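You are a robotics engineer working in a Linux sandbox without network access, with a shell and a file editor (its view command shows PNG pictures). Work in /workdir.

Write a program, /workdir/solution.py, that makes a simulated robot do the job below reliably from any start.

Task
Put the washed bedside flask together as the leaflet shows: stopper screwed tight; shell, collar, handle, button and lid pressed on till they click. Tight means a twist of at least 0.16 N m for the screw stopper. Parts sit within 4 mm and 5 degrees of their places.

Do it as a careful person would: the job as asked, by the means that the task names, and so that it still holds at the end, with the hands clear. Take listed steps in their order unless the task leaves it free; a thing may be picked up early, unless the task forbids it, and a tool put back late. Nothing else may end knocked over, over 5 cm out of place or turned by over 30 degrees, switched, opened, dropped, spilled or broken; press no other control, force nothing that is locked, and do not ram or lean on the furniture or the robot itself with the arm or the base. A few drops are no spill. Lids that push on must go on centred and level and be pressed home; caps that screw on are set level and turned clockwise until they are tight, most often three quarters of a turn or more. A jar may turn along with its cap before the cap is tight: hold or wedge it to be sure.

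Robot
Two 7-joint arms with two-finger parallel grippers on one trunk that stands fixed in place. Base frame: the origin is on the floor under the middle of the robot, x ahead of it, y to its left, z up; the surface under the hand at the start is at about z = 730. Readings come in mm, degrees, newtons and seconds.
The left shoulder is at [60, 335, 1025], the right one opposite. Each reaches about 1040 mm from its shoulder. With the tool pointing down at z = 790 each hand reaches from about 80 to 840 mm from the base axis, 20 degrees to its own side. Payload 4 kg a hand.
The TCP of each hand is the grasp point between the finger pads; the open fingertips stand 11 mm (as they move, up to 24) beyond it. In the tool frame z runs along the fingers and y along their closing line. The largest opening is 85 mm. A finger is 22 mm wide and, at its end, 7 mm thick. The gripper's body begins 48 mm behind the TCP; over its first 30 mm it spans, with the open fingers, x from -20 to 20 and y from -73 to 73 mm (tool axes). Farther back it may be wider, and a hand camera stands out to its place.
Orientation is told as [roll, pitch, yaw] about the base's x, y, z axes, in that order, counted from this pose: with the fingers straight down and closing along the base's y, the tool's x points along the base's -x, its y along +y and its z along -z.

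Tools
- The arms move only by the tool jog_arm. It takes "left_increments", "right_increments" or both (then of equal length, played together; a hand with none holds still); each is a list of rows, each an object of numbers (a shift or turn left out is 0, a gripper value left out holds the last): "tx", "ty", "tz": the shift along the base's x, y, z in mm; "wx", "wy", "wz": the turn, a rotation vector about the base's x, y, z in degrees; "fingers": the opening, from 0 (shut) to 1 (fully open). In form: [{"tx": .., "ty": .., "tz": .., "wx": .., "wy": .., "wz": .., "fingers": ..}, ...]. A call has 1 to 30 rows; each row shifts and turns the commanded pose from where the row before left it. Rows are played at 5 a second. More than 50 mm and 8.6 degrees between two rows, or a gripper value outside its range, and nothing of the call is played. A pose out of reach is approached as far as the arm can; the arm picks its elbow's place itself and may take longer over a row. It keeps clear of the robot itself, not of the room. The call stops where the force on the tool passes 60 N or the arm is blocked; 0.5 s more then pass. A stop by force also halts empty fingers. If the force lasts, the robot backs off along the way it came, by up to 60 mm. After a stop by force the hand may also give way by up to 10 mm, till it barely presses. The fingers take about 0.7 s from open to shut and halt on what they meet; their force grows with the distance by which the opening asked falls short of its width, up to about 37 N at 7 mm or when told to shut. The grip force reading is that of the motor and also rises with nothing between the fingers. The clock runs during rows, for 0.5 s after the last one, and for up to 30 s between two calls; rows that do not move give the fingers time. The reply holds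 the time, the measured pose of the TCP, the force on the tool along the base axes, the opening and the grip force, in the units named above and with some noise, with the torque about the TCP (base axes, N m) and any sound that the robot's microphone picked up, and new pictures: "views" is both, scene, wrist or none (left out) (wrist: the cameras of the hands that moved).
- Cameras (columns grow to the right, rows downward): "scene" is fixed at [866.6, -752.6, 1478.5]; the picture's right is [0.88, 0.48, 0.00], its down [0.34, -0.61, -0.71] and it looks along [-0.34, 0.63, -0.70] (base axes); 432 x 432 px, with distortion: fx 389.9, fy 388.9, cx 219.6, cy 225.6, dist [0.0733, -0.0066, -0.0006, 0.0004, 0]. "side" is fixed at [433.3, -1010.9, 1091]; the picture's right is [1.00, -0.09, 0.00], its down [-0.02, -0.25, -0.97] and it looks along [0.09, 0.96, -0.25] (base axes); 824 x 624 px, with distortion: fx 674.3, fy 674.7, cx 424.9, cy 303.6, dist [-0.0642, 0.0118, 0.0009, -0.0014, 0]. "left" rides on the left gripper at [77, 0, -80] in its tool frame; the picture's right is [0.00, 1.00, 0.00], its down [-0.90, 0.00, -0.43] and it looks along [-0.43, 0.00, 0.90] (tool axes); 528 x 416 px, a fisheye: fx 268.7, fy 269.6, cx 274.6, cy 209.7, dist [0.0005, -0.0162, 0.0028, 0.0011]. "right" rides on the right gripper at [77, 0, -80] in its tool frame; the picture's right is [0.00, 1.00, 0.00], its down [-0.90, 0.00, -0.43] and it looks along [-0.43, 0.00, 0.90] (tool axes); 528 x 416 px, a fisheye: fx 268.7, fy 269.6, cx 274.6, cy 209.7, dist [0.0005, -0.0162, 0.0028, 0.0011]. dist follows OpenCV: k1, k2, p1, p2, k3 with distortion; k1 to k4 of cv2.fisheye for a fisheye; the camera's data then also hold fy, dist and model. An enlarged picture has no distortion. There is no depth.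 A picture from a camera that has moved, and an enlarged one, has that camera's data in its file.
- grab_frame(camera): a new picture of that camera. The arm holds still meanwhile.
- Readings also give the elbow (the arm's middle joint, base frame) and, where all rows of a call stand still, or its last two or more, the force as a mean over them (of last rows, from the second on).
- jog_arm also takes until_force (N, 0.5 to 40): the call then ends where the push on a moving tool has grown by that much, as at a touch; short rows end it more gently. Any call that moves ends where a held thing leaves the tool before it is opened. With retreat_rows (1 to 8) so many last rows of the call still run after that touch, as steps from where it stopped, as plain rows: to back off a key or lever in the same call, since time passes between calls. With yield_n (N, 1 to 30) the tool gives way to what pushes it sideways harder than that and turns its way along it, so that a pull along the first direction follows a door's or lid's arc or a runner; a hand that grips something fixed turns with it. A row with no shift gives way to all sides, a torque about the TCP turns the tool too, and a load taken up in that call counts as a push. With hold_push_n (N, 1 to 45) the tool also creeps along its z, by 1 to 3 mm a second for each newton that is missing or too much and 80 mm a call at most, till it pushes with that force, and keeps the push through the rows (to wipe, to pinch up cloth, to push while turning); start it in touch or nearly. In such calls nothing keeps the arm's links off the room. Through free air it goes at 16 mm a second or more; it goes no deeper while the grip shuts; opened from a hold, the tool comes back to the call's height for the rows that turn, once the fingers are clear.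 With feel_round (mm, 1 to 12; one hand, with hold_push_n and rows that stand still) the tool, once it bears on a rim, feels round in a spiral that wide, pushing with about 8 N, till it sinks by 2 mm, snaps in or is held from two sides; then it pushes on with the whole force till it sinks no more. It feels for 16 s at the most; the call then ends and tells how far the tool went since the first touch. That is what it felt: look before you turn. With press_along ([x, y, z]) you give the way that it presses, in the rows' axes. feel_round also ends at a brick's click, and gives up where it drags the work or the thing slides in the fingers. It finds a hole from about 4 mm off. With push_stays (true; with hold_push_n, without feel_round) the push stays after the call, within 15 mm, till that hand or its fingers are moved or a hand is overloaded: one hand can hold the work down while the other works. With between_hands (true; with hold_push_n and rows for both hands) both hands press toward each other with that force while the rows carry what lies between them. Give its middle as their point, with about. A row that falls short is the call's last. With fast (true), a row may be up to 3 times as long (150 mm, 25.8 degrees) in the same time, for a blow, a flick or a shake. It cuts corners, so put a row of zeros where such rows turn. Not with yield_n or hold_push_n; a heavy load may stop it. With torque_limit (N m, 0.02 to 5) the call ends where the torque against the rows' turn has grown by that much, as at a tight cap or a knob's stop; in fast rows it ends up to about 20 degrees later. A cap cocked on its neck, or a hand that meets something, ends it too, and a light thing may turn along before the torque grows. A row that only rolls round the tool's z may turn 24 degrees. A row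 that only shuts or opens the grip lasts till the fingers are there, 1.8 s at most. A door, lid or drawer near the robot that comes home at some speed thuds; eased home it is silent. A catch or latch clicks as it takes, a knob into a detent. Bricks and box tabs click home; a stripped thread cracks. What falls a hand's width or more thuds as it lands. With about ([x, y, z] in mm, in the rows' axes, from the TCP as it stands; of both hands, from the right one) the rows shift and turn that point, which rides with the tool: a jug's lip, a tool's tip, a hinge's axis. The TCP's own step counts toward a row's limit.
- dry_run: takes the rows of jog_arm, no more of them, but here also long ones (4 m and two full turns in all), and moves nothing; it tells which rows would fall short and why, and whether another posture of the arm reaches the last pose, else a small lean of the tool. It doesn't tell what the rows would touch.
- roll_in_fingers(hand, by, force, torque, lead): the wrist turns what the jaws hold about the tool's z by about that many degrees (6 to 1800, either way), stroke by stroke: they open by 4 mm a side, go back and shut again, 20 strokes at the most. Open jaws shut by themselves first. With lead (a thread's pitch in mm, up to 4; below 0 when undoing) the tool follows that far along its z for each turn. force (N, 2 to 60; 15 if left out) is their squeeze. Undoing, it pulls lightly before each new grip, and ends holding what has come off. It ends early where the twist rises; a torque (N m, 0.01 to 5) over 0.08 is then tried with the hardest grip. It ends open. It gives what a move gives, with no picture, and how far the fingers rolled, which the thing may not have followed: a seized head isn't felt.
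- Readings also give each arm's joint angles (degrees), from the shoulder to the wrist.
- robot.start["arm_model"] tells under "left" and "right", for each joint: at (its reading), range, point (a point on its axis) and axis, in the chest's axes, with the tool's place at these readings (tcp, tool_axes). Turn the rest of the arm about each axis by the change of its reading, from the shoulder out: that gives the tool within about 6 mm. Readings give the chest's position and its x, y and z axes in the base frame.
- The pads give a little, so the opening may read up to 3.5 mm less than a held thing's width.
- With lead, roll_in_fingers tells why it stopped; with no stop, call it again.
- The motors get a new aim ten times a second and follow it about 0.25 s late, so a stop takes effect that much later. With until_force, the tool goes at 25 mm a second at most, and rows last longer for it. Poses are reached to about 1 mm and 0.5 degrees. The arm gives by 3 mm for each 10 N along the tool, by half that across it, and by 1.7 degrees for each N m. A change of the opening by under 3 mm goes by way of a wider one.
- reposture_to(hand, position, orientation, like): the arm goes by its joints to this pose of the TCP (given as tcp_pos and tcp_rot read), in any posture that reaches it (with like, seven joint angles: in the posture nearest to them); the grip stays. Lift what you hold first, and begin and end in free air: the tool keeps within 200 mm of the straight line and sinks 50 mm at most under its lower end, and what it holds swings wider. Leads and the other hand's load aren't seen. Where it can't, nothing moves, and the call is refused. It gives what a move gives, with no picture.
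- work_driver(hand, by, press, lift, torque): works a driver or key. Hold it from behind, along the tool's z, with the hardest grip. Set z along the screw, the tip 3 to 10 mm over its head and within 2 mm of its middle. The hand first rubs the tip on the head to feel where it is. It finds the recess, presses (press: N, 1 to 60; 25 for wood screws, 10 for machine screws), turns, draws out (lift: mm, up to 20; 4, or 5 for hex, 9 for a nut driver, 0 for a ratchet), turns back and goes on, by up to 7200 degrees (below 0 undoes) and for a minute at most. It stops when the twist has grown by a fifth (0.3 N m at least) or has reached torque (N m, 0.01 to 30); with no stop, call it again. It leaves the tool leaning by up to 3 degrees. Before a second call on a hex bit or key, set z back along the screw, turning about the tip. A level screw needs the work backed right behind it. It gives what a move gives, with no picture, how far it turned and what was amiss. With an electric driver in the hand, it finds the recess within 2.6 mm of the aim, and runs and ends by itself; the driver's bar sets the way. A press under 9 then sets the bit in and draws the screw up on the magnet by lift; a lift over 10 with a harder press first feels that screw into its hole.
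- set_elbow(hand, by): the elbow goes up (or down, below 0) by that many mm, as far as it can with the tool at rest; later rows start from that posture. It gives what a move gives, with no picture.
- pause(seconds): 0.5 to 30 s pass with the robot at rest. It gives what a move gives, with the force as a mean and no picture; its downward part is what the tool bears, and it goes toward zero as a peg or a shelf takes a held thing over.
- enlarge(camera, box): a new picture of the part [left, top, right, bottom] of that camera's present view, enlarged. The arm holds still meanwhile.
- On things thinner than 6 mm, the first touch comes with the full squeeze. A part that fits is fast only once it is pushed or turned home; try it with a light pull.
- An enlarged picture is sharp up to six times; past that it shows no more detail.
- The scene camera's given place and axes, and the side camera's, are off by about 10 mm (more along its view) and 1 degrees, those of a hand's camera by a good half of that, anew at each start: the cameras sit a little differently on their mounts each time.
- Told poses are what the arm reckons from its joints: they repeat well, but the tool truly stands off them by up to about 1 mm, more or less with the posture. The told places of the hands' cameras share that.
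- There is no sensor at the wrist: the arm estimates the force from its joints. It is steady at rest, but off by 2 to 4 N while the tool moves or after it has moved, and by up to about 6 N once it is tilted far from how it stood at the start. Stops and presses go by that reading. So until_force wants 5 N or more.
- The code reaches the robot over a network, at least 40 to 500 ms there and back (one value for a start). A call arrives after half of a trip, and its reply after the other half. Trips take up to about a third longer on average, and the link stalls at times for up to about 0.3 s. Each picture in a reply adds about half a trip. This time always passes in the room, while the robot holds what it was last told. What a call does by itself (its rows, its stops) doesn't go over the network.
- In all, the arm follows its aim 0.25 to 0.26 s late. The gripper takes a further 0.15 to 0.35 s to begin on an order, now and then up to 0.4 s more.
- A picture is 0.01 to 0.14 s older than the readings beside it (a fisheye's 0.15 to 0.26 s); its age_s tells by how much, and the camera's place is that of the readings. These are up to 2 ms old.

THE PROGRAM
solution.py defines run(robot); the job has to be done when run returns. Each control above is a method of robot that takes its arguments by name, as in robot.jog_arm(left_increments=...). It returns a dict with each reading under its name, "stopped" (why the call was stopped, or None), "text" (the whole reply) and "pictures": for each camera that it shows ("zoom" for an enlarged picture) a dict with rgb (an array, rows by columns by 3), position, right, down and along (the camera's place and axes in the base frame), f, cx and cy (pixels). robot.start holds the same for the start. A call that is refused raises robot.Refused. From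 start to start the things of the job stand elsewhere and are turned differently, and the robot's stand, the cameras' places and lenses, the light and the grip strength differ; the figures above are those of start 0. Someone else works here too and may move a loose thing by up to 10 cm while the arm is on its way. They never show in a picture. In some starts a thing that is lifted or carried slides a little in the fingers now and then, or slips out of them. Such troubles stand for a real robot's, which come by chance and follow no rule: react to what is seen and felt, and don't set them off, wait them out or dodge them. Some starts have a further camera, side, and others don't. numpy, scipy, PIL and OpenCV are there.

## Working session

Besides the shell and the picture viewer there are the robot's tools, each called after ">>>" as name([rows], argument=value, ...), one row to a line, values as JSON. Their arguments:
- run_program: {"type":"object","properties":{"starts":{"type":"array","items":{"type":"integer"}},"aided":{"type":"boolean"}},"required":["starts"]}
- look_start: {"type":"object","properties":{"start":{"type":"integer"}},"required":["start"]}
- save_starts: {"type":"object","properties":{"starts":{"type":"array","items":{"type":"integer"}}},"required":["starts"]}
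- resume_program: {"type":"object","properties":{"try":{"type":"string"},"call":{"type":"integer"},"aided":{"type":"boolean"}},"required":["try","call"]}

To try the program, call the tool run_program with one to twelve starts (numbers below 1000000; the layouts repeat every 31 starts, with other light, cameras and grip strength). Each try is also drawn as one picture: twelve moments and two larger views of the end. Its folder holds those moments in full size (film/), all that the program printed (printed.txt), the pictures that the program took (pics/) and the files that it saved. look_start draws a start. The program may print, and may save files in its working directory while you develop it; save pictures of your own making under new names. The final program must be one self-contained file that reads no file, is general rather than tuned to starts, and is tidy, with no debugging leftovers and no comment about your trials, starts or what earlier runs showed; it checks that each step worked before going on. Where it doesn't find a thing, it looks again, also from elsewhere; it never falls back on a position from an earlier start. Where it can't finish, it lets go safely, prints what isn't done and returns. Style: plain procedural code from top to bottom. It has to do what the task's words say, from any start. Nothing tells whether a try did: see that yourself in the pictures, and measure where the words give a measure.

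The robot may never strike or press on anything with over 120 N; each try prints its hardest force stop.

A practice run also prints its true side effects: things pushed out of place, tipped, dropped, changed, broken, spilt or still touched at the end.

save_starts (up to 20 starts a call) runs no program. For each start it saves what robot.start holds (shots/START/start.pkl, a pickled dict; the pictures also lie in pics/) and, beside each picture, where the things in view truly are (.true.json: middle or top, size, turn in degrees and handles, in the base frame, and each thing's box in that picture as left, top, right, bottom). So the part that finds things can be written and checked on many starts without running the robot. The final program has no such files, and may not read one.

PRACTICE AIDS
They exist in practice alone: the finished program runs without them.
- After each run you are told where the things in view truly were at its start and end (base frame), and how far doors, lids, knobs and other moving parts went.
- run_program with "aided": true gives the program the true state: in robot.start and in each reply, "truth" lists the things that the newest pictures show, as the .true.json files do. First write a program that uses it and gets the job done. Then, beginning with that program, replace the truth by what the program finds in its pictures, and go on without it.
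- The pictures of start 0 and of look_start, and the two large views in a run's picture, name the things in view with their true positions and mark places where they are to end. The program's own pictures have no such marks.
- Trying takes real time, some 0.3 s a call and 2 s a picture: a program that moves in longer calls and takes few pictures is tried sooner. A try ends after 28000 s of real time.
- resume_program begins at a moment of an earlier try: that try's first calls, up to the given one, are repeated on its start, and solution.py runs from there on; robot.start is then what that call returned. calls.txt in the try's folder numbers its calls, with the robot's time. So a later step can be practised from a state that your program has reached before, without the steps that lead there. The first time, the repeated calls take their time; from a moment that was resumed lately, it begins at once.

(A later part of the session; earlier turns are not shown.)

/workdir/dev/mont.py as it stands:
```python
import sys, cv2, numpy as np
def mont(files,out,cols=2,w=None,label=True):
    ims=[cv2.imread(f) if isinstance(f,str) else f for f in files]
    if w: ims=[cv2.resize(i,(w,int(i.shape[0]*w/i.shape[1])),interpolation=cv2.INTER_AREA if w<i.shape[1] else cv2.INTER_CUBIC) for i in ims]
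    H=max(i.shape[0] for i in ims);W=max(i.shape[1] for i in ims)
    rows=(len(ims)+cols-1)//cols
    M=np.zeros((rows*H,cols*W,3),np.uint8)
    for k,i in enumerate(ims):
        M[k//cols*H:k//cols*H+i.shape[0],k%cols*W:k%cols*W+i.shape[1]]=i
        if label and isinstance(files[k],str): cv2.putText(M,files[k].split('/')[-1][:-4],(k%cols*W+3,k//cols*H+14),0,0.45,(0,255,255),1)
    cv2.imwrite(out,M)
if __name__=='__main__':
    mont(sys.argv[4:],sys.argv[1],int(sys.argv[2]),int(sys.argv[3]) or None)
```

```bash
cd /workdir && cat src/a_head.py src/b_shapes.py src/c_geom.py
```

```text
"""Puts the bedside flask together with two arms and their hand cameras.

Lengths are in mm and angles in degrees. Poses are 4 x 4 matrices in the base frame. A part's own
frame lies in the middle of its underside, with z up.
"""
import functools
import itertools
import re

import cv2
import numpy as np
from scipy import ndimage
from scipy.spatial.transform import Rotation

TABLE = 730.0
SIDES = {"left": 1, "right": -1}
SHOULDERS = {hand: np.array([60.0, 335 * side, 1025]) for hand, side in SIDES.items()}
PARKING = {hand: np.array([450.0, 450 * side, 1060]) for hand, side in SIDES.items()}
UPPER_ARM, FOREARM, TOOL_LENGTH = 421.0, 314.0, 310.0
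DOWN = np.diag([-1.0, 1.0, -1.0, 1.0])

# The stretch of table that is searched: its corner, and its tiles with their side and search step.
CORNER, TILES, TILE, STEP = np.array([130.0, -680.0, TABLE]), (6, 8), 160, 4

state = {}

# Outlines of the round parts: (radius, height, 1 where that corner shows as an edge, 2 if only from near).
PROFILES = {
    "foot": [(0, 0, 0), (38.8, 0, 1), (38.9, 12, 1), (32.5, 12, 0), (33.2, 19, 0), (31, 23, 1),
             (23.3, 23, 1), (21.6, 21, 0), (21.6, 11.5, 1), (0, 11.5, 0)],
    "cushion": [(7, 0, 0), (19.5, 0, 0), (20.9, 2, 1), (20.6, 23.5, 1), (9.9, 24, 1), (7, 19, 0), (7, 0, 0)],
    "shell": [(35, 0, 1), (35.8, 0, 1), (35.8, 150, 1), (34.8, 150, 1), (35, 0, 0)],
    "liner": [(0, 0, 0), (25, 0, 0), (31.7, 10.5, 1), (31.8, 113, 0), (26, 120.5, 1), (18.3, 120.5, 0),
              (18.3, 162.6, 1), (16, 162.6, 1), (16, 120, 0), (0, 10, 0)],
    "spacer": [(20, 0, 0), (32, 0, 0), (32.7, 1.2, 1), (32.7, 6.1, 1), (25.7, 6.1, 1), (25.7, 18.6, 0),
               (25.1, 19.5, 1), (19.9, 19.5, 1), (20, 0, 0)],
    "seal": [(19.5, 0, 0), (22.8, 0, 1), (22.8, 13, 0), (21.8, 14.5, 1), (15.7, 14.5, 1), (15.7, 11, 0),
             (19.5, 0, 0)],
    "collar": [(37, 0, 0), (38.8, 0, 1), (39.2, 24, 0), (28.5, 44, 0), (28.8, 63.6, 1), (24.9, 63.6, 1),
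               (23.5, 62, 0), (23.5, 55.6, 0), (16.4, 55.6, 1), (15.3, 48, 0), (37, 20, 0), (37, 0, 0)],
    "strainer": [(0, 0, 0), (13, 0, 0), (14.6, 2.3, 1), (14.6, 50, 0), (18.8, 50, 1), (18.8, 66, 0),
                 (17.6, 67.6, 1), (12.8, 67.6, 1), (12.8, 2, 0), (0, 2, 0)],
    "stopper": [(20, 0, 0), (22, 0, 0), (22.9, 1.4, 1), (22.9, 32, 0), (21.8, 34, 1), (9, 34, 1),
                (7.5, 22, 0), (0, 22, 0)],
    "button": [(0, 0, 0), (6.3, 0, 0), (7.1, 1, 1), (7.1, 9.6, 0), (10.8, 9.6, 1), (10.8, 20, 0),
               (9.1, 22, 1), (0, 22, 0)],
    "lid": [(25, 0, 0), (28.9, 0, 1), (29, 44.7, 1), (27, 47, 1), (18.4, 47, 2), (16, 47, 2), (0, 47, 0)],
}
# Square features: lowest and highest x, y, z.
BOXES = {
    "handle": [(-20.8, -8.8, 107, 25.1, 8.8, 115.6), (14.6, -8.7, 9, 24.9, 8.7, 107),
               (-24.3, -8.8, 1.5, 25.1, 8.8, 9), (-20.6, -6, 89, -12.6, 6, 107)],
    "collar": [(38.8, -9.4, 8.8, 53.8, 9.4, 29.8)],
}
# Further edges, each also mirrored in y: the collar's spout and socket, and the pads of the open fingers.
LINES = {
    "collar": [(-27, 10.7, 63.6, -46, 5.6, 63.6), (-28, 8, 63.6, -45.5, 3.2, 63.6),
               (40.6, 7.8, 29.8, 52.1, 7.8, 29.8), (40.6, 0, 29.8, 40.6, 7.8, 29.8),
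               (52.1, 0, 29.8, 52.1, 7.8, 29.8)],
    "fingers": [(9.2, 45.4, -25.6, 9.2, 45.4, 9.7), (9.2, 50.9, -25.6, 9.2, 50.9, 9.7),
                (9.2, 42.6, 9.7, 9.2, 50.9, 9.7), (9.2, 45.4, -25.6, 9.2, 50.9, -25.6),
                (9.2, 42.6, 9.7, -10.2, 42.6, 9.7), (-10.2, 42.6, 9.7, -10.2, 42.6, -25.6)],
}
# Upright cylinders that enclose each part: middle along x, radius, bottom, top.
SOLIDS = {
    "foot": [(0, 39, 0, 23)], "cushion": [(0, 21, 0, 24)], "shell": [(0, 36, 0, 150)],
    "liner": [(0, 32, 0, 120), (0, 18.5, 0, 162.6)], "spacer": [(0, 33, 0, 6), (0, 26, 0, 19.5)],
    "seal": [(0, 23, 0, 14.5)], "collar": [(0, 39.5, 0, 33), (46, 11, 9, 30), (-37, 10, 45, 63.6), (0, 29, 0, 63.6)],
    "handle": [(-16, 11, 0, 116), (0, 11, 0, 116), (16, 11, 0, 116.5)], "strainer": [(0, 19, 0, 67.6)],
    "stopper": [(0, 23, 0, 34)], "button": [(0, 11, 0, 22)], "lid": [(0, 29, 0, 47)],
}
PARTS = list(SOLIDS)
HEIGHTS = {name: solids[-1][3] for name, solids in SOLIDS.items()}
RADII = {name: max(abs(x) + radius for x, radius, _, _ in solids) for name, solids in SOLIDS.items()}

# How each part is gripped: its width there, how far the fingertips go below its top, and the squeeze.
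GRIPS = {
    "foot": (66, 9, 66), "cushion": (42, 10, 5), "shell": (71.5, 30, 12), "liner": (37, 26, 12),
    "spacer": (51.5, 10, 6), "seal": (45.5, 12, 3), "collar": (57.6, 15, 58), "handle": (17.6, 11, 18),
    "strainer": (37.6, 8, 38), "stopper": (45.8, 17, 46), "button": (21.6, 9, 22), "lid": (58, 25, 58),
}
# Height of each part's underside in the finished flask, and the part that it is lined up with.
SEATS = {
    "cushion": (12, "foot"), "shell": (12, "foot"), "liner": (36, "shell"), "spacer": (156.7, "liner"),
    "seal": (187.5, "liner"), "collar": (152, "shell"), "handle": (75.5, "collar"), "strainer": (158.3, "collar"),
    "stopper": (208.5, "collar"), "button": (232.3, "stopper"), "lid": (216, "stopper"),
}
# The hardest push, in newtons, for each part that has to click.
CLICK_FORCES = {"shell": 18, "collar": 16, "handle": 9, "button": 14, "lid": 22}
HANDLE_OFFSET, THREAD_DEPTH, THREAD_PITCH = 62.9, 6.0, 4.0
FORK_RADIUS, FORK_OPENING, FORK_RUN = 84.0, 30.0, 55.0
CARRY_HEIGHT, REGRIP_COST = 185.0, 2.0


# ---------------------------------------------------------------- geometry

def frame(position=(0, 0, 0), turn=(0, 0, 0)):
    """The pose with this position and rotation vector."""
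    pose = np.eye(4)
    pose[:3, :3] = cv2.Rodrigues(np.radians(np.array(turn, float)))[0]
    pose[:3, 3] = position
    return pose


def apply(pose, points):
    return np.asarray(points, float) @ pose[:3, :3].T + pose[:3, 3]


def inverse(pose):
    return np.linalg.inv(pose)


def turn_of(rotation):
    return Rotation.from_matrix(rotation[:3, :3]).as_rotvec(degrees=True)


def unit(vectors):
    return vectors / (np.linalg.norm(vectors, axis=-1, keepdims=True) + 1e-12)


def heading(vector):
    return np.degrees(np.arctan2(vector[1], vector[0]))


def wrap(angle):
    return (angle + 180) % 360 - 180


def line_points(a, b, spacing):
    """Points along a line, with their direction."""
    count = max(2, int(np.linalg.norm(b - a) / spacing))
    points = a + (np.arange(count)[:, None] + 0.5) / count * (b - a)
    return np.hstack([points, np.tile(unit(b - a), (count, 1))])


def box_corners(box):
    return np.array(list(itertools.product(*zip(box[:3], box[3:]))), float)


@functools.cache
def box_lines(box, spacing):
    corners = box_corners(box)
    return np.vstack([line_points(corners[i], corners[i | bit], spacing)
                      for i in range(8) for bit in (1, 2, 4) if not i & bit])


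def hidden(name, points, eye):
    """Tells which points the part hides from the eye, all in the part's frame."""
    ray = unit(eye - points)
    blocked = np.zeros(len(points), bool)
    profile = PROFILES.get(name, [])
    for (r0, z0, _), (r1, z1, _) in zip(profile, profile[1:]):
        if abs(z1 - z0) < 1e-6:
            t = (z0 - points[:, 2]) / (ray[:, 2] + 1e-9)
            r = np.hypot(*(points + t[:, None] * ray).T[:2])
            blocked |= (t > 1.2) & ((r - r0) * (r - r1) < 0)
            continue
        slope = (r1 - r0) / (z1 - z0)
        radius = r0 + slope * (points[:, 2] - z0)
        a = (ray[:, :2] ** 2).sum(1) - (slope * ray[:, 2]) ** 2 + 1e-12
        b = (ray[:, :2] * points[:, :2]).sum(1) - radius * slope * ray[:, 2]
        root = b * b - a * ((points[:, :2] ** 2).sum(1) - radius ** 2)
        for sign in (-1, 1):
            t = (-b + sign * np.sqrt(np.abs(root))) / a
            z = points[:, 2] + t * ray[:, 2]
            blocked |= (root > 0) & (t > 1.2) & ((z - z0) * (z - z1) < 0)
    for box in BOXES.get(name, []):
        t = (np.reshape(box, (2, 1, 3)) - points) / (ray + 1e-9)
        blocked |= t.max(0).min(1) > np.maximum(t.min(0).max(1), 0) + 0.3
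    return blocked


def outline(name, eye, near=True):
    """Rows of point and direction on the edges that the eye sees, in the part's frame."""
    spacing = 2.0 if near else 3.0
    rows = [box_lines(box, spacing) for box in BOXES.get(name, [])]
    for line, side in itertools.product(LINES.get(name, []), (-1, 1)):
        rows.append(line_points(*np.reshape(line, (2, 3)) * [1.0, side, 1.0], spacing))
    profile = PROFILES.get(name, [])
    for r, z, sharp in profile:
        if 0 < sharp <= 1 + near:
            angle = np.linspace(0, 2 * np.pi, int(2 * np.pi * r / spacing), endpoint=False)
            c, s = np.cos(angle), np.sin(angle)
            rows.append(np.column_stack([r * c, r * s, z + 0 * c, -s, c, 0 * c]))
    for (r0, z0, _), (r1, z1, _) in zip(profile, profile[1:]):
        if z1 - z0 > 3:
            cosine = (r0 + (r1 - r0) * (eye[2] - z0) / (z1 - z0)) / (np.hypot(*eye[:2]) + 1e-9)
            for sign in (-1, 1) if abs(cosine) < 1 else ():
                angle = np.arctan2(eye[1], eye[0]) + sign * np.arccos(cosine)
                c, s = np.cos(angle), np.sin(angle)
                rows.append(line_points(np.array([r0 * c, r0 * s, z0]), np.array([r1 * c, r1 * s, z1]), spacing))
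    rows = np.vstack(rows)
    return rows[~hidden(name, rows[:, :3], eye)]


def gap_to(name, pose, points):
    """Distances of the points from the part."""
    x, y, z = np.moveaxis(apply(inverse(pose), points), -1, 0)
    return np.min([np.hypot((np.hypot(x - middle, y) - radius).clip(0), np.maximum(z - top, bottom - z).clip(0))
                   for middle, radius, bottom, top in SOLIDS[name]], 0)


@functools.cache
def hull_points(name):
    """Points on the outside of the part, in its own frame."""
    return np.array([(middle + radius * np.cos(angle), radius * np.sin(angle), z)
                     for middle, radius, bottom, top in SOLIDS[name]
                     for z in np.linspace(bottom, top, 2 + int((top - bottom) / 40))
                     for angle in np.linspace(0, 2 * np.pi, 4 + int(radius / 3), endpoint=False)])


def middle_of(name, pose):
    return apply(pose, [0, 0, HEIGHTS[name] / 2])
```

```bash
cd /workdir && cat src/d_vision.py src/e_motion.py
```

```text
# ---------------------------------------------------------------- pictures

def camera_pose(view):
    return view["told"] @ state["mount"][view["hand"]]


def project(view, points, camera=None):
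    """Pixels of base-frame points."""
    local = apply(inverse(camera_pose(view) if camera is None else camera), points)
    lens = view["lens"]
    if lens.get("model") == "fisheye":
        off_axis = np.hypot(local[..., 0], local[..., 1]) + 1e-9
        angle = np.arctan2(off_axis, local[..., 2])
        scale = angle * np.polyval([*lens["dist"][::-1], 1], np.minimum(angle, 1.3) ** 2) / off_axis
    else:
        scale = 1 / np.maximum(local[..., 2], 1.0)
    return np.stack([lens["cx"] + lens["f"] * scale * local[..., 0],
                     lens["cy"] + lens.get("fy", lens["f"]) * scale * local[..., 1]], -1) - 0.5


def sample(image, pixels):
    """Values of the image at a list or a grid of pixels; zero outside."""
    grid = np.ascontiguousarray(pixels if pixels.ndim == 3 else pixels[None], np.float32)
    values = cv2.remap(image, grid, None, cv2.INTER_LINEAR)
    return values if pixels.ndim == 3 else values[0]


def finger_reach(opening):
    """How far the fingertips stand beyond the TCP."""
    return np.sqrt(57.15 ** 2 - (opening / 2 - 5.5) ** 2) - 32.6


def finger_links(opening):
    """Points on the outside of each link of the two fingers, in the tool's frame."""
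    tip, half, share = finger_reach(opening), opening / 2, opening / 85
    inner, outer = (half + 7.5, tip - 44.5), (half + 25.5, tip - 51)
    knuckle = (55.5 + 7 * np.sqrt(abs(share)), -63.5 - 24 * share)
    links = [((half + 3.7, tip - 3.7), (half + 3.7, tip - 36), 11, 3.7), ((half + 7, tip - 11), inner, 11, 6),
             (inner, outer, 13.5, 6), (outer, knuckle, 13.5, 6), (inner, (13, -77), 19.5, 6),
             (knuckle, (30, -84), 13.5, 6), ((0, -79), (22, -79), 22, 20)]
    pieces = []
    for (start, end, wide, thick), side in itertools.product(links, (-1, 1)):
        corners = box_corners([-1, -1, -1, 1, 1, 1]) * [wide, thick, thick]
        centres = np.linspace([0, *start], [0, *end], 4) * [1, side, 1]
        pieces.append((centres[:, None] + corners).reshape(-1, 3))
    return pieces


def make_view(hand, picture, tool, opening):
    """A picture with its camera and a mask of the pixels that the hand leaves free."""
    told = frame(picture["position"], turn_of(np.column_stack([picture[k] for k in ("right", "down", "along")])))
    rgb = np.asarray(picture["rgb"], np.float32)
    free = np.zeros(rgb.shape[:2], np.float32)
    view = {"hand": hand, "told": told, "tool": tool, "opening": opening, "lens": picture,
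            "log": np.log(rgb + 20), "free": free, "fields": {}}
    free[4:-4, 4:-4] = 1
    if picture.get("model") == "fisheye":
        rows, columns = np.indices(free.shape)
        free[np.hypot(columns - picture["cx"], rows - picture["cy"]) > picture["f"]] = 0
    for points in finger_links(opening):
        pixels = np.clip(project(view, apply(tool, points)), -9000, 9000).astype(np.int32)
        cv2.fillConvexPoly(free, cv2.convexHull(pixels), 0)
    return view


def edge_field(image, blur, free):
    """Edge directions at twice their angle, near length 1 on an edge and near 0 on plain ground."""
    smooth = cv2.GaussianBlur(image, (0, 0), blur)
    gx, gy = cv2.Sobel(smooth, -1, 1, 0), cv2.Sobel(smooth, -1, 0, 1)
    ones = np.ones((1, 3), np.float32)
    a, b = cv2.transform(gx * gx - gy * gy, ones), cv2.transform(2 * gx * gy, ones)
    size = cv2.magnitude(a, b)
    floor = 6 * np.median(size[::4, ::4][free[::4, ::4] > 0.9]) + 1e-4
    weight = free / (size + floor + 0.7 * cv2.GaussianBlur(size, (0, 0), 2 * blur))
    return cv2.merge([a * weight, b * weight])


def view_field(view, blur):
    blur = 2 ** (round(2 * np.log2(np.clip(blur, 0.8, 8))) / 2)
    if blur not in view["fields"]:
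        view["fields"][blur] = edge_field(view["log"], blur, view["free"])
    return view["fields"][blur]


def pixels_per_mm(view, point):
    return view["lens"]["f"] / np.linalg.norm(point - view["told"][:3, 3])


def seen_edges(view, name, pose, others=(), masked=True):
    """Points of the part's edges that show in the view, with their pixels and normals in it."""
    eye, scale = camera_pose(view)[:3, 3], pixels_per_mm(view, pose[:3, 3])
    rows = outline(name, apply(inverse(pose), eye), scale > 1.5)
    points = apply(pose, rows[:, :3])
    pixels = project(view, points)
    along = project(view, apply(pose, rows[:, :3] + 0.1 * rows[:, 3:])) - pixels
    keep = np.linalg.norm(along, axis=1) > 0.025 * scale
    if masked:
        keep &= sample(view["free"], pixels) > 0.9
    for other, place in others:
        keep &= ~hidden(other, apply(inverse(place), points), apply(inverse(place), eye))
    return points[keep], pixels[keep], unit(along[keep]) @ [[0, 1], [-1, 0]]


def doubled(normals):
    return np.column_stack([normals[:, 0] ** 2 - normals[:, 1] ** 2, 2 * normals[:, 0] * normals[:, 1]])


def find_edges(view, pixels, normals, reach):
    """Offsets along the normals to the likeliest edge within about reach pixels, and their weights."""
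    steps = np.arange(-np.ceil(2 * reach) - 3, np.ceil(2 * reach) + 3.1, 0.5)
    line = pixels[:, None] + steps[:, None] * normals[:, None]
    across = normals[:, None] @ [[0, 1], [-1, 0]]
    values = sum(sample(view["log"], line + k * across) for k in (-2, -1, 0, 1, 2))
    slope = np.linalg.norm(ndimage.gaussian_filter1d(values, 1.6, axis=1, order=1), axis=2)
    agree = (sample(view_field(view, 1.0), line) * doubled(normals)[:, None]).sum(2)[:, 1:-1].clip(0)
    before, middle, after = slope[:, :-2], slope[:, 1:-1], slope[:, 2:]
    merit = (middle > before) * (middle >= after) * agree * middle ** 0.3 * np.exp(-0.5 * (steps[1:-1] / reach) ** 2)
    best = np.arange(len(pixels)), merit.argmax(1)
    fine = 0.25 * (after - before)[best] / np.maximum((2 * middle - before - after)[best], 1e-9)
    return steps[1:-1][best[1]] + fine.clip(-0.5, 0.5), agree[best] * (merit[best] > 0)


def level_grid(reach, step):
    ticks = np.arange(-reach, reach + step / 2, step)
    return np.array(list(itertools.product(ticks, ticks, [0.0])))


def edge_match(view, name, pose, shifts, step, others=(), most=150):
    """For each shift of the pose: how well the part's edges match the view, and their share in sight."""
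    points, pixels, normals = seen_edges(view, name, pose, others, masked=False)
    if len(points) < 8:
        return np.zeros((2, len(shifts)))
    chosen = np.unique(np.linspace(0, len(points) - 1, most).astype(int))
    points, middle = points[chosen], points.mean(0)
    centres = project(view, middle + shifts)
    spokes = [project(view, points + axis) - project(view, middle + axis) for axis in np.eye(4, 3)]
    slopes = np.stack([spoke - spokes[3] for spoke in spokes[:3]], 1).astype(np.float32)
    grid = shifts.astype(np.float32) @ slopes + centres.astype(np.float32) + spokes[3][:, None].astype(np.float32)
    field = sample(view_field(view, 0.6 * step * pixels_per_mm(view, middle)), grid)
    match = (field @ doubled(normals[chosen])[:, :, None].astype(np.float32)).mean(0)[:, 0]
    return np.stack([match, sample(view["free"], grid[::4]).mean(0)])


def slide_search(views, name, pose, shifts, step, others=()):
    """The best of the shifted poses, and its score."""
    match, in_sight = sum(edge_match(view, name, pose, shifts, step, others) for view in views)
    score = match / (in_sight + 0.3)
    return frame(shifts[score.argmax()]) @ pose, score.max()


def moved(pose, twist, centre):
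    """The pose shifted by twist[:3] and turned about the centre by twist[3:]."""
    return frame(centre + twist[:3], twist[3:]) @ frame(-centre) @ pose


def solve_robustly(jacobian, offsets, weights, spread, prior):
    step = np.zeros(jacobian.shape[1])
    for _ in range(4):
        weight = weights / (1 + ((offsets - jacobian @ step) / spread) ** 2) ** 2
        step = np.linalg.solve(jacobian.T @ (jacobian * weight[:, None]) + np.diag(prior),
                               jacobian.T @ (weight * offsets))
    return step


def refine(views, name, pose, freedoms, centre=None, others=(), reaches=(1.5, 1.0, 0.6, 0.4, 0.4)):
    """Fits the pose to the edges along the given twists; also gives the share of edges found."""
    freedoms, share = np.array(freedoms, float), 0.0
    centre = pose[:3, 3].copy() if centre is None else centre
    for reach in reaches:
        rows = []
        for view in views:
            points, pixels, normals = seen_edges(view, name, pose, others)
            if len(points) < 8:
                continue
            scale = pixels_per_mm(view, points.mean(0))
            window = max(reach * scale, 1.0)
            offsets, weights = find_edges(view, pixels, normals, window)
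            columns = [10 * ((project(view, apply(moved(np.eye(4), 0.1 * twist, centre), points)) - pixels)
                             * normals).sum(1) for twist in freedoms]
            rows.append(np.column_stack([*np.divide(columns, window), offsets / window, weights]))
        if not rows:
            return pose, 0.0
        rows = np.vstack(rows)
        step = solve_robustly(rows[:, :-2], rows[:, -2], rows[:, -1], 1.2, np.full(len(freedoms), 0.1))
        pose = moved(pose, step @ freedoms, centre)
        share = np.sum((np.abs(rows[:, -2] - rows[:, :-2] @ step) < 0.9) & (rows[:, -1] > 0.25)) / (len(rows) + 10)
    return pose, share


# ---------------------------------------------------------------- moving the arms

def call(control, **arguments):
    """Calls the robot, and keeps its newest readings and the sounds that it heard."""
    reply = getattr(state["robot"], control)(**arguments)
    if "left_tcp_pos" in reply:
        state["readings"] = reply
    for line in reply["text"].splitlines():
        if line.startswith("heard"):
            state["sounds"] += re.findall(r"snap|click|pop|crack|thud", line)
    return reply


def reading(hand, name):
    return np.array(state["readings"][f"{hand}_{name}"], float)


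def tool_pose(hand):
    turn = Rotation.from_euler("xyz", reading(hand, "tcp_rot"), degrees=True)
    return frame(reading(hand, "tcp_pos"), turn.as_rotvec(degrees=True)) @ DOWN


def hand_pose(position, yaw, tilt=0):
    """A tool pose whose fingers point down, swung by tilt toward the camera's side."""
    return frame(position, (0, 0, yaw)) @ frame(turn=(0, tilt, 0)) @ DOWN


def bearing(hand, position):
    return heading(position[:2] - SHOULDERS[hand][:2])


def lean_and_spin(hand, pose):
    """The tool's swing away from straight down, and its yaw counted from the middle of the wrist's range."""
    lean = unit(np.cross([0, 0, -1], pose[:3, 2])) * np.degrees(np.arccos(np.clip(-pose[2, 2], -1, 1)))
    yaw = heading(-(frame(turn=-lean) @ pose)[:, 0])
    return lean, wrap(yaw - bearing(hand, pose[:3, 3]) - 180)


def way(hand, start, end, pace=45.0):
    """Poses from start to end, a row apart, that never wind the wrist through its stop."""
    (lean0, spin0), (lean1, spin1) = lean_and_spin(hand, start), lean_and_spin(hand, end)
    yaw0, yaw1 = spin0 + bearing(hand, start[:3, 3]) + 180, spin1 + bearing(hand, end[:3, 3]) + 180
    shift, swing = end[:3, 3] - start[:3, 3], np.linalg.norm(lean1 - lean0)
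    angle = np.sqrt(swing ** 2 + (yaw1 - yaw0) ** 2 + swing * abs(yaw1 - yaw0))
    count = int(max(np.linalg.norm(shift) / pace, angle / 8)) + 1
    return [frame(start[:3, 3] + t * shift, lean0 + t * (lean1 - lean0)) @ hand_pose((0, 0, 0), yaw0 + t * (yaw1 - yaw0))
            for t in np.arange(1, count + 1) / count]


def play(hand, poses, opening=None, rest=0, **options):
    """Leads the tool through the poses, and gives the reason if it was stopped."""
    poses = [tool_pose(hand), *poses]
    rows = [dict(zip(("tx", "ty", "tz", "wx", "wy", "wz"),
                     map(float, [*(b[:3, 3] - a[:3, 3]), *turn_of(b @ inverse(a))])))
            for a, b in zip(poses, poses[1:])] + [{"tx": 0.0} for _ in range(rest)]
    if opening is not None:
        rows[0]["fingers"] = float(np.clip(opening / 85, 0, 1))
    for first in range(0, len(rows), 30):
        stopped = call("jog_arm", **{f"{hand}_increments": rows[first:first + 30]}, **options)["stopped"]
        if stopped:
            return stopped
    return None


def move(hand, pose, pace=45.0, **options):
    return play(hand, way(hand, tool_pose(hand), pose, pace), **options)
```

```bash
cd /workdir && cat src/f_survey.py
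```

```text
# ---------------------------------------------------------------- finding things on the table

def table_match(view, name, rest):
    """Maps of edge match and share in sight over the table, for a part that rests in this way."""
    tile = level_grid((TILE - STEP) / 2, STEP)
    size = TILE // STEP
    maps = np.zeros((2, TILES[0] * size, TILES[1] * size), np.float32)
    light = view["log"].mean(2) * view["free"]
    dimmest = np.percentile(light, 90) - 0.6
    for i, j in np.ndindex(*TILES):
        pose = frame(CORNER + [(i + 0.5) * TILE, (j + 0.5) * TILE, 0]) @ rest
        if np.mean(sample(light, project(view, pose[:3, 3] + tile[::17])) > dimmest) > 0.08:
            maps[:, i * size:(i + 1) * size, j * size:(j + 1) * size] = edge_match(
                view, name, pose, tile, STEP, most=60).reshape(2, size, size)
    return maps


def likely_places(views, name, rest, slack=0, count=4):
    """The best matching poses on the table; slack is how far the views may disagree."""
    match, in_sight = sum(ndimage.maximum_filter(table_match(view, name, rest), 2 * (slack // STEP) + 1, axes=(1, 2))
                          for view in views)
    score = ndimage.gaussian_filter(match / (in_sight + 1.0), 0.4)
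    peaks = np.argwhere((score == ndimage.maximum_filter(score, 11)) & (score > 0))
    peaks = peaks[np.argsort(-score[tuple(peaks.T)])[:count]]
    return [(score[i, j], frame(CORNER + [(i + 0.5) * STEP, (j + 0.5) * STEP, 0]) @ rest) for i, j in peaks]


def adjust_mounts(sightings, places, reach, search=0):
    """One step of fitting the cameras' mounts and the parts' places together.

    A sighting is a view and a part's name, or a view and the finger pads. With search, each part is
    first looked for that far around its place."""
    columns = {key: 6 * index for index, key in enumerate([*SIDES, *places])}
    rows = []
    for view, name in sightings:
        pose = found = places.get(name, view["tool"])
        if search and name in places:
            found, score = slide_search([view], name, pose, level_grid(search, 2), 2)
            if score < 0.12:
                continue
        points, pixels, normals = seen_edges(view, name, found)
        if len(points) < 8:
            continue
        scale = pixels_per_mm(view, points.mean(0))
        offsets, weights = find_edges(view, pixels, normals, max(min(reach, 1.5) * scale, 1.0))
        points += pose[:3, 3] - found[:3, 3]
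        expected = project(view, points)
        jacobian = np.zeros((len(points), 6 * len(columns)))
        for index, twist in enumerate(0.1 * np.eye(6)):
            camera = camera_pose(view) @ frame(twist[:3], twist[3:])
            jacobian[:, columns[view["hand"]] + index] = ((project(view, points, camera) - expected) * normals).sum(1)
            if name in places and index in table_freedoms(name):
                shifted = project(view, apply(moved(np.eye(4), twist, pose[:3, 3]), points))
                jacobian[:, columns[name] + index] = ((shifted - expected) * normals).sum(1)
        offsets += ((pixels - expected) * normals).sum(1)
        window = max(reach * scale, 0.7)
        rows.append(np.column_stack([10 * jacobian / window, offsets / window, weights]))
    rows = np.vstack(rows)
    step = solve_robustly(rows[:, :-2], rows[:, -2], rows[:, -1], 1.2, np.full(6 * len(columns), 0.02 / reach ** 2))
    for key, first in columns.items():
        twist = step[first:first + 6]
        if key in SIDES:
            state["mount"][key] = state["mount"][key] @ frame(twist[:3], twist[3:])
        else:
            places[key] = moved(places[key], twist, places[key][:3, 3])


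def table_freedoms(name):
    return [0, 1, 5] if name in BOXES else [0, 1]


def unmasked(view):
    return {**view, "free": np.ones_like(view["free"]), "fields": {}}


def centre_on_fingers(views):
    """Shifts the camera's mount so that it sees its own open fingers where they are."""
    hand, ticks = views[0]["hand"], np.arange(-21, 21.1, 1.4)
    shifts = np.array(list(itertools.product(ticks, repeat=3)))
    match = sum(edge_match(unmasked(view), "fingers", view["tool"], shifts @ camera_pose(view)[:3, :3].T, 1.4)[0]
                for view in views)
    state["mount"][hand] = state["mount"][hand] @ frame(-shifts[match.argmax()])


def table_fits(views, name, rests, slack=0, count=6):
    """Fitted poses of the part on the table with their shares of edges found, the best first."""
    peaks = [peak for rest in rests for peak in likely_places(views, name, rest, slack, count)]
    fits = []
    for _, pose in sorted(peaks, key=lambda peak: -peak[0])[:count]:
        if name == "collar" and len(rests) == 1:
            turned = [pose @ frame(turn=(0, 0, yaw)) for yaw in range(0, 360, 8)]
            pose = max((slide_search(views, name, each, level_grid(2, 2), 3) for each in turned), key=lambda e: e[1])[0]
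        fits.append(refine(views, name, pose, np.eye(6)[table_freedoms(name)], reaches=(3, 2, 1.5, 1)))
    return sorted(fits, key=lambda fit: -fit[1])


def standing(name):
    return [frame(turn=(0, 0, yaw)) for yaw in range(0, 360, 20 if name == "handle" else 360)]


def unoccupied(name, pose, places):
    return all(gap_to(other, place, middle_of(name, pose)) > 10 for other, place in places.items() if other != name)


def find_parts(views):
    """Calibrates the hand cameras on the plainest parts, then finds the others."""
    fingers = [(unmasked(view), "fingers") for view in views if view["opening"] > 84]
    places = {name: table_fits(views, name, standing(name), STEP, 1)[0][0] for name in ("foot", "shell", "collar", "strainer")}
    for reach, search in ((5, 8), (2, 4), (1.2, 0)):
        adjust_mounts([*itertools.product(views, places), *fingers], places, reach, search)
    fits = [(share, name, pose) for name in PARTS if name not in places
            for pose, share in table_fits(views, name, standing(name), count=10)]
    fits += [(share, name, pose) for name in places for pose, share in table_fits(views, name, standing(name), count=2)]
    places = {}
    for share, name, pose in sorted(fits, key=lambda fit: -fit[0]):
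        if name not in places and unoccupied(name, pose, places):
            places[name] = pose
    for reach in (1.5, 1.0, 0.7, 0.5):
        adjust_mounts([*itertools.product(views, places), *fingers], places, reach)
    return places, fits


def agreed_edges(views):
    """Points in the room at which several views see the same edge, with the weight of each."""
    ground = np.dstack([*np.indices(np.multiply(TILES, TILE // STEP)) * STEP, np.zeros(np.multiply(TILES, TILE // STEP))])
    images = [cv2.GaussianBlur(view["log"], (0, 0), 0.8) for view in views]
    found = []
    for height in range(0, 310, 6):
        points = ground + CORNER + [0, 0, height]
        total, power, count = 0, 0, 0
        for view, image in zip(views, images):
            pixels = project(view, points)
            free, level = cv2.erode(sample(view["free"], pixels), np.ones((5, 5))), sample(image, pixels)
            slope = np.dstack([cv2.Sobel(level, -1, 1, 0), cv2.Sobel(level, -1, 0, 1)])
            size = np.einsum("ijk,ijk->ij", slope, slope)
            total = total + slope * (free / np.sqrt(size + 0.3))[..., None]
            power, count = power + free * size / (size + 0.3), count + free
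        pairs = cv2.blur(np.einsum("ijk,ijk->ij", total, total) - power, (3, 3))
        agreed = (pairs > 0.55 * count * (count - 1) + 1.2) & (cv2.erode(count, np.ones((3, 3))) > 2.5)
        found.append(np.column_stack([points[agreed], pairs[agreed] / count[agreed] ** 1.6]))
    return np.vstack(found)


def find_obstacles(views, places):
    """A map of how high other things than the parts stand on the table."""
    edges = agreed_edges(views)
    points, weights = edges[:, :3], edges[:, 3]
    votes = np.zeros(len(points))
    for view in views:
        pixels = project(view, points)
        seen = ndimage.map_coordinates(view["free"], pixels.T[::-1], order=0) > 0
        cells = tuple(pixels[seen].round().astype(int).T[::-1])
        best = np.zeros(view["free"].shape)
        np.maximum.at(best, cells, weights[seen])
        votes[seen] += np.where(weights[seen] > 0.92 * ndimage.maximum_filter(best, 3)[cells], 1, -1.5)
    keep = (votes > 0) & (points[:, 2] > TABLE + 10) & (points[:, 0] > 240)
    for name, pose in places.items():
        keep &= gap_to(name, pose, points) > np.where(points[:, 2] > TABLE + 25, 16, 35)
    heights = np.zeros(np.multiply(TILES, TILE // STEP))
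    np.maximum.at(heights, tuple(((points[keep] - CORNER)[:, :2] // STEP).astype(int).T), points[keep, 2] - TABLE)
    clusters = ndimage.label(ndimage.binary_dilation(heights, iterations=2))[0]
    return heights * (np.bincount(clusters.ravel(), heights.ravel() > 0) >= 14)[clusters]


def map_room(heights, places):
    """Keeps the stretch of table that the parts span, and the distance from all else for each point."""
    stands = np.float32([pose[:2, 3] for pose in places.values()])
    state["table"] = cv2.convexHull(stands)
    known = np.vstack([stands, *[[SHOULDERS[hand][:2], PARKING[hand][:2]] for hand in SIDES]])
    inside = cv2.fillConvexPoly(np.zeros(heights.shape, np.uint8),
                                cv2.convexHull(np.int32((known - CORNER[:2])[:, ::-1] / STEP)), 1)
    heights = np.where(STEP * ndimage.distance_transform_edt(1 - inside) > 160, 1000, ndimage.grey_closing(heights, 5))
    empty = np.arange(100) * STEP >= heights[..., None]
    state["room"] = (STEP * ndimage.distance_transform_edt(empty) - STEP).astype(np.float32)
```

```bash
cd /workdir && cat src/g_plan.py dev/mock.py dev/lib.py dev/s1.py
```

```text
# ---------------------------------------------------------------- planning

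def arm_posture(hand, pose):
    """Joint angles, elbow and wrist of the arm when it holds this pose with its elbow up."""
    wrist = apply(pose, [0, 0, -TOOL_LENGTH])
    span = wrist - SHOULDERS[hand]
    length = np.linalg.norm(span)
    at_shoulder, at_wrist = (np.degrees(np.arccos(np.clip((a * a + length ** 2 - b * b) / (2 * a * length), -1, 1)))
                             for a, b in ((UPPER_ARM, FOREARM), (FOREARM, UPPER_ARM)))
    pitch, bend = np.degrees(np.arccos(span[2] / length)) - at_shoulder, at_shoulder + at_wrist
    upper_arm = frame(SHOULDERS[hand], (0, 0, heading(span))) @ frame(turn=(0, pitch, 0))
    local = (upper_arm @ frame(turn=(0, bend, 0)))[:3, :3].T @ pose[:3, :3]
    side = SIDES[hand]
    joints = [-side * heading(span), pitch, 0, bend, side * heading(local[:, 2]),
              np.degrees(np.arccos(np.clip(local[2, 2], -1, 1))), -side * heading(local[2])]
    return np.array(joints), apply(upper_arm, [0, 0, UPPER_ARM]), wrist


def strain(hand, pose, spare=0.0):
    """How awkward the pose is for the arm; infinite when less than spare is left to a joint's limit."""
    joints, _, wrist = arm_posture(hand, pose)
    _, pitch, _, bend, roll, flex, spin = joints
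    if min(bend - 17, 141 - bend, 135 - abs(roll), flex - 12, 113 - flex, 163 - abs(spin)) < spare:
        return np.inf
    if SIDES[hand] * min(wrist[1], pose[1, 3], key=lambda y: SIDES[hand] * y) < -230:
        return np.inf
    return (max(0, 40 - bend) + max(0, 10 - pitch) + max(0, 30 - flex) + max(0, abs(spin) - 110) / 2) / 30


@functools.cache
def hand_points(opening):
    """Points on the fingers, the palm and the cameras, in the tool's frame."""
    blocks = [(-30, -38, -170, 30, 38, -70), (-38, -25, -170, 38, 25, -85), (-55, -20, -122, -30, 20, -85),
              (38, -22, -115, 100, 22, -76), (38, -45, -168, 77, 45, -138)]
    grids = [list(itertools.product(*np.linspace(block[:3], block[3:], 4).T)) for block in blocks]
    return np.vstack([*[link[::3] if index > 3 else link for index, link in enumerate(finger_links(opening))], *grids])


def arm_points(hand, pose, opening):
    """Points of the hand and of the arm's middle line, with the thickness around each."""
    _, elbow, wrist = arm_posture(hand, pose)
    outside = apply(pose, hand_points(round(opening)))
    middle = np.vstack([np.linspace(apply(pose, [0, 0, -190]), wrist, 5), np.linspace(wrist, elbow, 9)])
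    return np.vstack([np.insert(outside, 3, 0, axis=1), np.insert(middle, 3, 52, axis=1)])


def clearance(points, skip=None):
    """Distances of the points from the room and from all parts but one, where that is under 120."""
    cells = np.clip(np.round((points - CORNER) / STEP), 0, np.subtract(state["room"].shape, 1)).astype(int)
    gaps = state["room"][tuple(cells.T)]
    low, high = points[:, :2].min(0) - 180, points[:, :2].max(0) + 180
    for name, pose in state["places"].items():
        if name != skip and np.all((pose[:2, 3] > low) & (pose[:2, 3] < high)):
            gaps = np.minimum(gaps, gap_to(name, pose, points))
    return gaps


def pose_cost(hand, pose, opening, skip=None, rise=0.0):
    """The cost of holding this pose and of rising from it."""
    cost = max(strain(hand, pose, 5), strain(hand, lifted(pose, rise), 3))
    if cost == np.inf:
        return cost
    points = arm_points(hand, pose, opening)
    gap = np.min(clearance(points[:, :3], skip) - points[:, 3])
    above_tips = apply(inverse(pose), points[:, :3])[:, 2] < -25
    gap = min(gap, np.min((points[:, 2] - points[:, 3])[above_tips]) - TABLE)
    return cost + max(0, 25 - gap) ** 2 / 100 if gap > 4 else np.inf


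def lifted(pose, height):
    return frame((0, 0, height)) @ pose


def route(hand, start, end, opening):
    """Corners of a clear way from start to end: up over the loose things, across and down."""
    name, grip = state["held"].get(hand, (None, None))
    load = apply(grip, hull_points(name)) if name else np.array([[0, 0, finger_reach(opening)]])
    least = [max(0, TABLE + CARRY_HEIGHT - apply(pose, load)[:, 2].min()) for pose in (start, end)]
    lifts = sorted(itertools.product((0, 25, 50, 80, 120, 160, -50, -100), repeat=2),
                   key=lambda pair: sum(lift if lift >= 0 else 300 - lift for lift in pair))
    for margin, pair in itertools.product((20, 10), lifts):
        corners = [lifted(pose, max(0, low + lift)) for pose, low, lift in zip((start, end), least, pair)]
        if any(strain(hand, corner) == np.inf for corner in corners[strain(hand, start) == np.inf:]):
            continue
        poses = [corners[0], *way(hand, *corners, 20)]
        points = np.vstack([[*arm_points(hand, pose, opening), *np.insert(apply(pose, load), 3, 0, axis=1)]
                            for pose in poses])
        if np.min(clearance(points[:, :3], name) - points[:, 3]) > margin:
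            if all(10 < arm_posture(hand, pose)[0][3] < 144 for pose in poses[1:]):
                return [*corners, end]
    return None


def grip_pose(name, turn, tilt):
    """The tool's pose in the frame of a standing part that it grips, and the part's width there."""
    width, depth, _ = GRIPS[name]
    offset = 0
    if name == "handle":
        width, offset = (46, 2) if turn % 180 else (width, -6)
    aside = np.clip(tilt / 4, -6, 6)
    height = HEIGHTS[name] - depth + (11 - abs(aside)) * abs(np.sin(np.radians(tilt)))
    return hand_pose((offset, 0, height), turn, tilt) @ frame((aside, 0, -finger_reach(width))), width


def standing_grips(name, for_flask):
    turns = {"handle": range(0, 360, 180 if for_flask else 90),
             "collar": [turn for turn in range(0, 360, 15) if abs(turn % 180 - 90) >= 45]}
    return [(abs(tilt) / 30 + 0.2 * (tilt < 0), *grip_pose(name, turn, tilt))
            for turn in turns.get(name, range(0, 360, 15)) for tilt in range(-30, 51 if for_flask else 71, 10)]


def plan_move(name, grips, goals):
    """The cheapest cost, hand, grip, width and goal for taking the part to one of the goals.

    A grip is its cost, the tool's pose in the part's frame and the width. A goal is its cost, the
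    part's pose and the height from which it comes down."""
    place, known, picks = state["places"][name], {}, []
    for hand, (cost, grip, width) in itertools.product(SIDES, grips):
        cost += pose_cost(hand, place @ grip, min(85, width + 16), name, CARRY_HEIGHT)
        if cost < np.inf:
            spin = lean_and_spin(hand, place @ grip)[1]
            cost += abs(spin - lean_and_spin(hand, tool_pose(hand))[1]) / 500 + 0.2 * (hand != state["working"])
            picks.append((cost, hand, grip, width, spin))
    best = (np.inf, None, None, None, None)
    for cost, hand, grip, width, spin in sorted(picks, key=lambda pick: pick[0]):
        for extra, goal, rise in goals:
            if cost + extra < best[0]:
                pose = lifted(goal @ grip, 20 if name != "handle" and goal[2, 3] > TABLE + 5 else 0)
                key = (hand, *np.round(pose, 1).ravel())
                if key not in known:
                    known[key] = pose_cost(hand, pose, min(85, width + 12), name, rise), lean_and_spin(hand, pose)[1]
                total = cost + extra + known[key][0] + abs(known[key][1] - spin) / 500
                if total < best[0]:
                    best = (total, hand, grip, width, goal)
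    return best


def seat_pose(name, target, yaw=0):
    """Where the part goes on the flask, given the pose of the part that it is lined up with."""
    height = TABLE + SEATS[name][0] + THREAD_DEPTH * (name == "stopper")
    if name == "handle":
        return frame((*target[:2, 3], height), (0, 0, heading(target[:, 0]))) @ frame((HANDLE_OFFSET, 0, 0))
    return frame((*target[:2, 3], height), (0, 0, yaw))


def entry_height(name):
    """How far above its seat the part is clear of what it goes into."""
    top = max(state["places"][each][2, 3] + HEIGHTS[each] for each in state["built"])
    return 23 if name == "handle" else top + 6 - seat_pose(name, np.eye(4))[2, 3]


def fork_pose(collar, tilt):
    """The pose in which the fingers stand on both sides of the fitted handle."""
    return collar @ hand_pose((FORK_RADIUS, 0, 36), 0, tilt)


def screw_pose(hand, stopper, spin):
    yaw = bearing(hand, stopper[:3, 3]) + 180 + spin
    return frame(stopper[:3, 3]) @ grip_pose("stopper", yaw, 0)[0]


def plan_tightening(collar):
    """The cheapest cost, screwing hand, holding hand and tilt of the holding hand."""
    plans = []
    for (turner, holder), tilt in itertools.product(itertools.permutations(SIDES), (68, 76)):
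        fork = fork_pose(collar, tilt)
        cost = max(pose_cost(holder, fork @ frame((0, 0, -back)), FORK_OPENING, "handle") for back in (15, FORK_RUN))
        cost += strain(turner, lifted(screw_pose(turner, seat_pose("stopper", collar), 0), 45), 3)
        plans.append((cost, turner, holder, tilt))
    return min(plans)


def flask_goals(name):
    """Goals on the flask. The collar's yaw has to suit the handle and the tightening as well."""
    target, goals = state["places"][SEATS[name][1]], []
    for yaw in range(0, 360, 360 if name == "handle" else 15):
        goal, cost = seat_pose(name, target, yaw), 0
        if name == "collar":
            cost = plan_tightening(goal)[0]
        if name == "collar" and cost < np.inf:
            seat, grips = seat_pose("handle", goal), standing_grips("handle", True)
            stand, state["places"]["collar"] = state["places"]["collar"], goal
            after_regrip = min(extra + pose_cost(hand, seat @ grip, 30, "handle", 70)
                               for hand in SIDES for extra, grip, _ in grips)
            cost += min(plan_move("handle", grips, [(0, seat, 70)])[0], after_regrip + REGRIP_COST)
            state["places"]["collar"] = stand
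        goals.append((cost, goal, 70 if name == "handle" else entry_height(name) + 10))
    return goals


def spot_costs(name, spots):
    """How ill each spot suits the part: too far from or near to a shoulder, or crowded."""
    spans = np.array([np.linalg.norm((spots - shoulder)[:, :2], axis=1) for shoulder in SHOULDERS.values()])
    low, high = (clearance(spots + [0, 0, z], name) for z in (5, 100))
    low = low - RADII[name]
    cost = ((spans - 600).clip(0) + (380 - spans).clip(0)).sum(0) / 120 + (spans.min(0) - 610).clip(0) / 30
    return cost + (40 - low).clip(0) / 30 + (110 - high).clip(0) / 80, low


def table_goals(name, count=6):
    """Goals on the best free spots of the table."""
    low, high = state["table"].min((0, 1)), state["table"].max((0, 1))
    spots = np.array([(x, y, TABLE) for x in np.arange(low[0], high[0], 8) for y in np.arange(low[1], high[1], 8)
                      if cv2.pointPolygonTest(state["table"], (float(x), float(y)), True) > 8])
    costs, gaps = spot_costs(name, spots)
    costs[gaps < 14] = np.inf
    goals = []
    for _ in range(count):
        cost, spot = costs.min(), spots[costs.argmin()]
        goals += [(cost, frame(spot, (0, 0, yaw)), CARRY_HEIGHT) for yaw in range(0, 360, 15)]
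        costs[np.linalg.norm(spots - spot, axis=1) < 60] = np.inf
    return goals


def plan_step(name):
    """Plans to take the part to the flask or, where that is awkward, to a handier spot first."""
    if name == "foot":
        return plan_move(name, standing_grips(name, False), table_goals(name))
    direct = plan_move(name, standing_grips(name, True), flask_goals(name))
    if direct[0] < (2 * REGRIP_COST + 2 * (name == "collar") if name not in state["shifted"] else np.inf):
        return direct
    detour = plan_move(name, standing_grips(name, False), table_goals(name))
    return detour if detour[0] + REGRIP_COST < direct[0] else direct

exec(open('/workdir/dev/lib.py').read())
def room_of(s):
    if os.path.exists(f'dev/obst{s}.npy'): return np.load(f'dev/obst{s}.npy')
    H=np.zeros(np.multiply(TILES,TILE//STEP)); G=np.dstack([*np.indices(H.shape)*STEP,0*H])+CORNER
    for n,t in TRUTH[s].items():
        k=n.split()[-1]
        if k in('leaflet','bottle','dish'):
            L=apply(inverse(frame(t['centre'],(0,0,t['yaw']))),G); m=(abs(L[...,0])<t['size'][0]/2)&(abs(L[...,1])<t['size'][1]/2)
            H[m]=((L[...,1]/193+.5)*265)[m] if k=='leaflet' else t['size'][2]
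    return H
T={}
tool_pose=lambda h:T[h]
def go(h,p,op):
    r=route(h,T[h],p,op); T[h]=p; return '' if r else '!route'
rng=np.random.default_rng(int(sys.argv[1])); 
for s in map(int,sys.argv[2:]):
    t=time.time(); P=true_poses(s)
    for n in P: P[n]=frame(P[n][:3,3],(0,0,(heading(P[n][:,0]) if sys.argv[1]=='0' else rng.uniform(0,360))*(n in BOXES)))
    state.update(places=P,held={},built=['foot'],working='right',shifted=set()); map_room(room_of(s),P)
    home={h:hand_pose(PARKING[h],bearing(h,PARKING[h])+180) for h in SIDES}; T.update(home); out=[]
    for n in PARTS:
        for k in range(3):
            c,h,grip,w,goal=plan_step(n)
            if n=='foot':
                stay=spot_costs(n,P[n][None,:3,3])[0][0]; out.append(f'stay{stay:.1f}/{c:.1f}')
                if stay<c+.7: break
            if c==np.inf: out.append(n.upper()+'-FAIL'); break
            e=''
            if h!=state['working']: o=state['working']; e+=go(o,home[o],60); state['working']=h
            e+=go(h,lifted(P[n]@grip,GRIPS[n][1]+25),min(85,w+16)); T[h]=P[n]@grip; state['held'][h]=(n,inverse(grip))
            fl=goal[2,3]>735
            e+=go(h,lifted(goal@frame((50*(n=='handle' and fl),0,0))@grip,entry_height(n)+20 if fl else 20),w); state['held']={}; T[h]=goal@grip; P[n]=goal
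            tl=np.degrees(np.arcsin(grip[2,0]))
            if abs(tl)>5 or c>1.5 or e or not fl: out.append(f"{n[:3]}{'' if fl else '>T'}:{h[0]}{tl:.0f},{c:.1f}{e}")
            state['shifted'].add(n)
            if fl or n=='foot': break
        if c==np.inf and n!='foot': P[n]=seat_pose(n,P[SEATS[n][1]],90)
        state['built'].append(n)
        if n=='stopper': c,a,b,tl=plan_tightening(P['collar']); out.append(f"fork{b[0]}{heading(P['collar'][:,0]):.0f},{c:.1f}"+go(b,home[b],30)+go(b,fork_pose(P['collar'],tl)@frame((0,0,-FORK_RUN)),30)+go(b,home[b],30))
    print(s,f'{time.time()-t:.0f}s',*out,flush=True)
import pickle,sys,glob,time,os
os.chdir('/workdir'); sys.path.insert(0,'dev')
from mont import mont
for f in sorted(glob.glob('src/*.py')): exec(compile(open(f).read(),f,'exec'))
np.set_printoptions(precision=2,suppress=True,linewidth=170)
TRUTH=pickle.load(open('dev/truth.pkl','rb'))
def true_poses(s):
    P={}
    for n,t in TRUTH[s%31].items():
        k=n.split()[-1]
        if k in PROFILES or k in BOXES: P[k]=frame([*t['centre'][:2],730],[0,0,t['yaw']])@frame([-3.5 if k=='collar' else 0,0,0])
    return P
def load_survey(path):
    state['mount']={h:np.eye(4) for h in SIDES}
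    L=pickle.load(open(path,'rb'))
    return [make_view(e['hand'],e['pic'],e['tool'],e['opening']) for e in L]
def draw(v,P,gam=.8,up=1):
    im=(255*(v['lens']['rgb'][...,::-1]/255.)**gam).astype('u1').copy(); im[v['free']<.5]//=2
    im=cv2.resize(im,None,fx=up,fy=up)
    for n,T in P.items():
        for p in seen_edges(v,n,T)[1]: cv2.circle(im,(int(((p[0]+.5)*up-.5)*16),int(((p[1]+.5)*up-.5)*16)),8,(0,255,0),-1,cv2.LINE_AA,4)
    return im
CAL29={'right':frame([5.11,-2.05,-10],[-.54,.51,-.19]),'left':frame([1.55,7.02,3.18],[.23,-.19,-.08])}
def old_view(e,margin=1.5):
    state['readings']=e['r']; h=e['cam']
    return make_view(h,e['pic'],tool_pose(h),e['r'][h+'_opening'])
def precal(path):
    V=load_survey(path)
    for h in SIDES: centre_on_fingers([v for v in V if v['hand']==h and v['opening']>84])
    return [make_view(v['hand'],v['lens'],v['tool'],v['opening']) for v in V]
import pickle
SURVEY=[(460,60,1120,-145,0),(600,140,1090,-95,20),(480,-30,1110,-35,15),(620,120,1090,25,20),(560,330,1110,90,0)]
def park(h):
    p=np.array([450,450*SIDES[h],1060]); spin=np.clip(lean_and_spin(h,tool_pose(h))[1],-130,130)
    move(h,hand_pose(p,bearing(h,p)+180+spin),opening=0)
def run(robot):
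    state.update(robot=robot,readings=robot.start,sounds=[]); L=[]
    def log(h,r): L.append(dict(hand=h,pic=r['pictures'][h],tool=tool_pose(h),opening=float(reading(h,'opening')),truth=r.get('truth'),r={k:v for k,v in state['readings'].items() if k not in('pictures','truth','arm_model')}))
    for h in SIDES: log(h,robot.start)
    for h,s in SIDES.items():
        play(h,[moved(tool_pose(h),np.array([0,0,0,0,0,20*s*np.sign(reading(h,'joint angles')[6])]),reading(h,'tcp_pos'))])
    park('right')
    for h,s in SIDES.items():
        for x,y,z,spin,tilt in SURVEY[::1 if reading(h,'joint angles')[6]>0 else -1]:
            st=move(h,hand_pose((x,y*s,z),bearing(h,np.array([x,y*s]))+180+spin*s,tilt),opening=0,rest=3,views='wrist'); log(h,state['readings'])
            if st: print(st)
        park(h)
    pickle.dump(L,open('survey.pkl','wb'))
```

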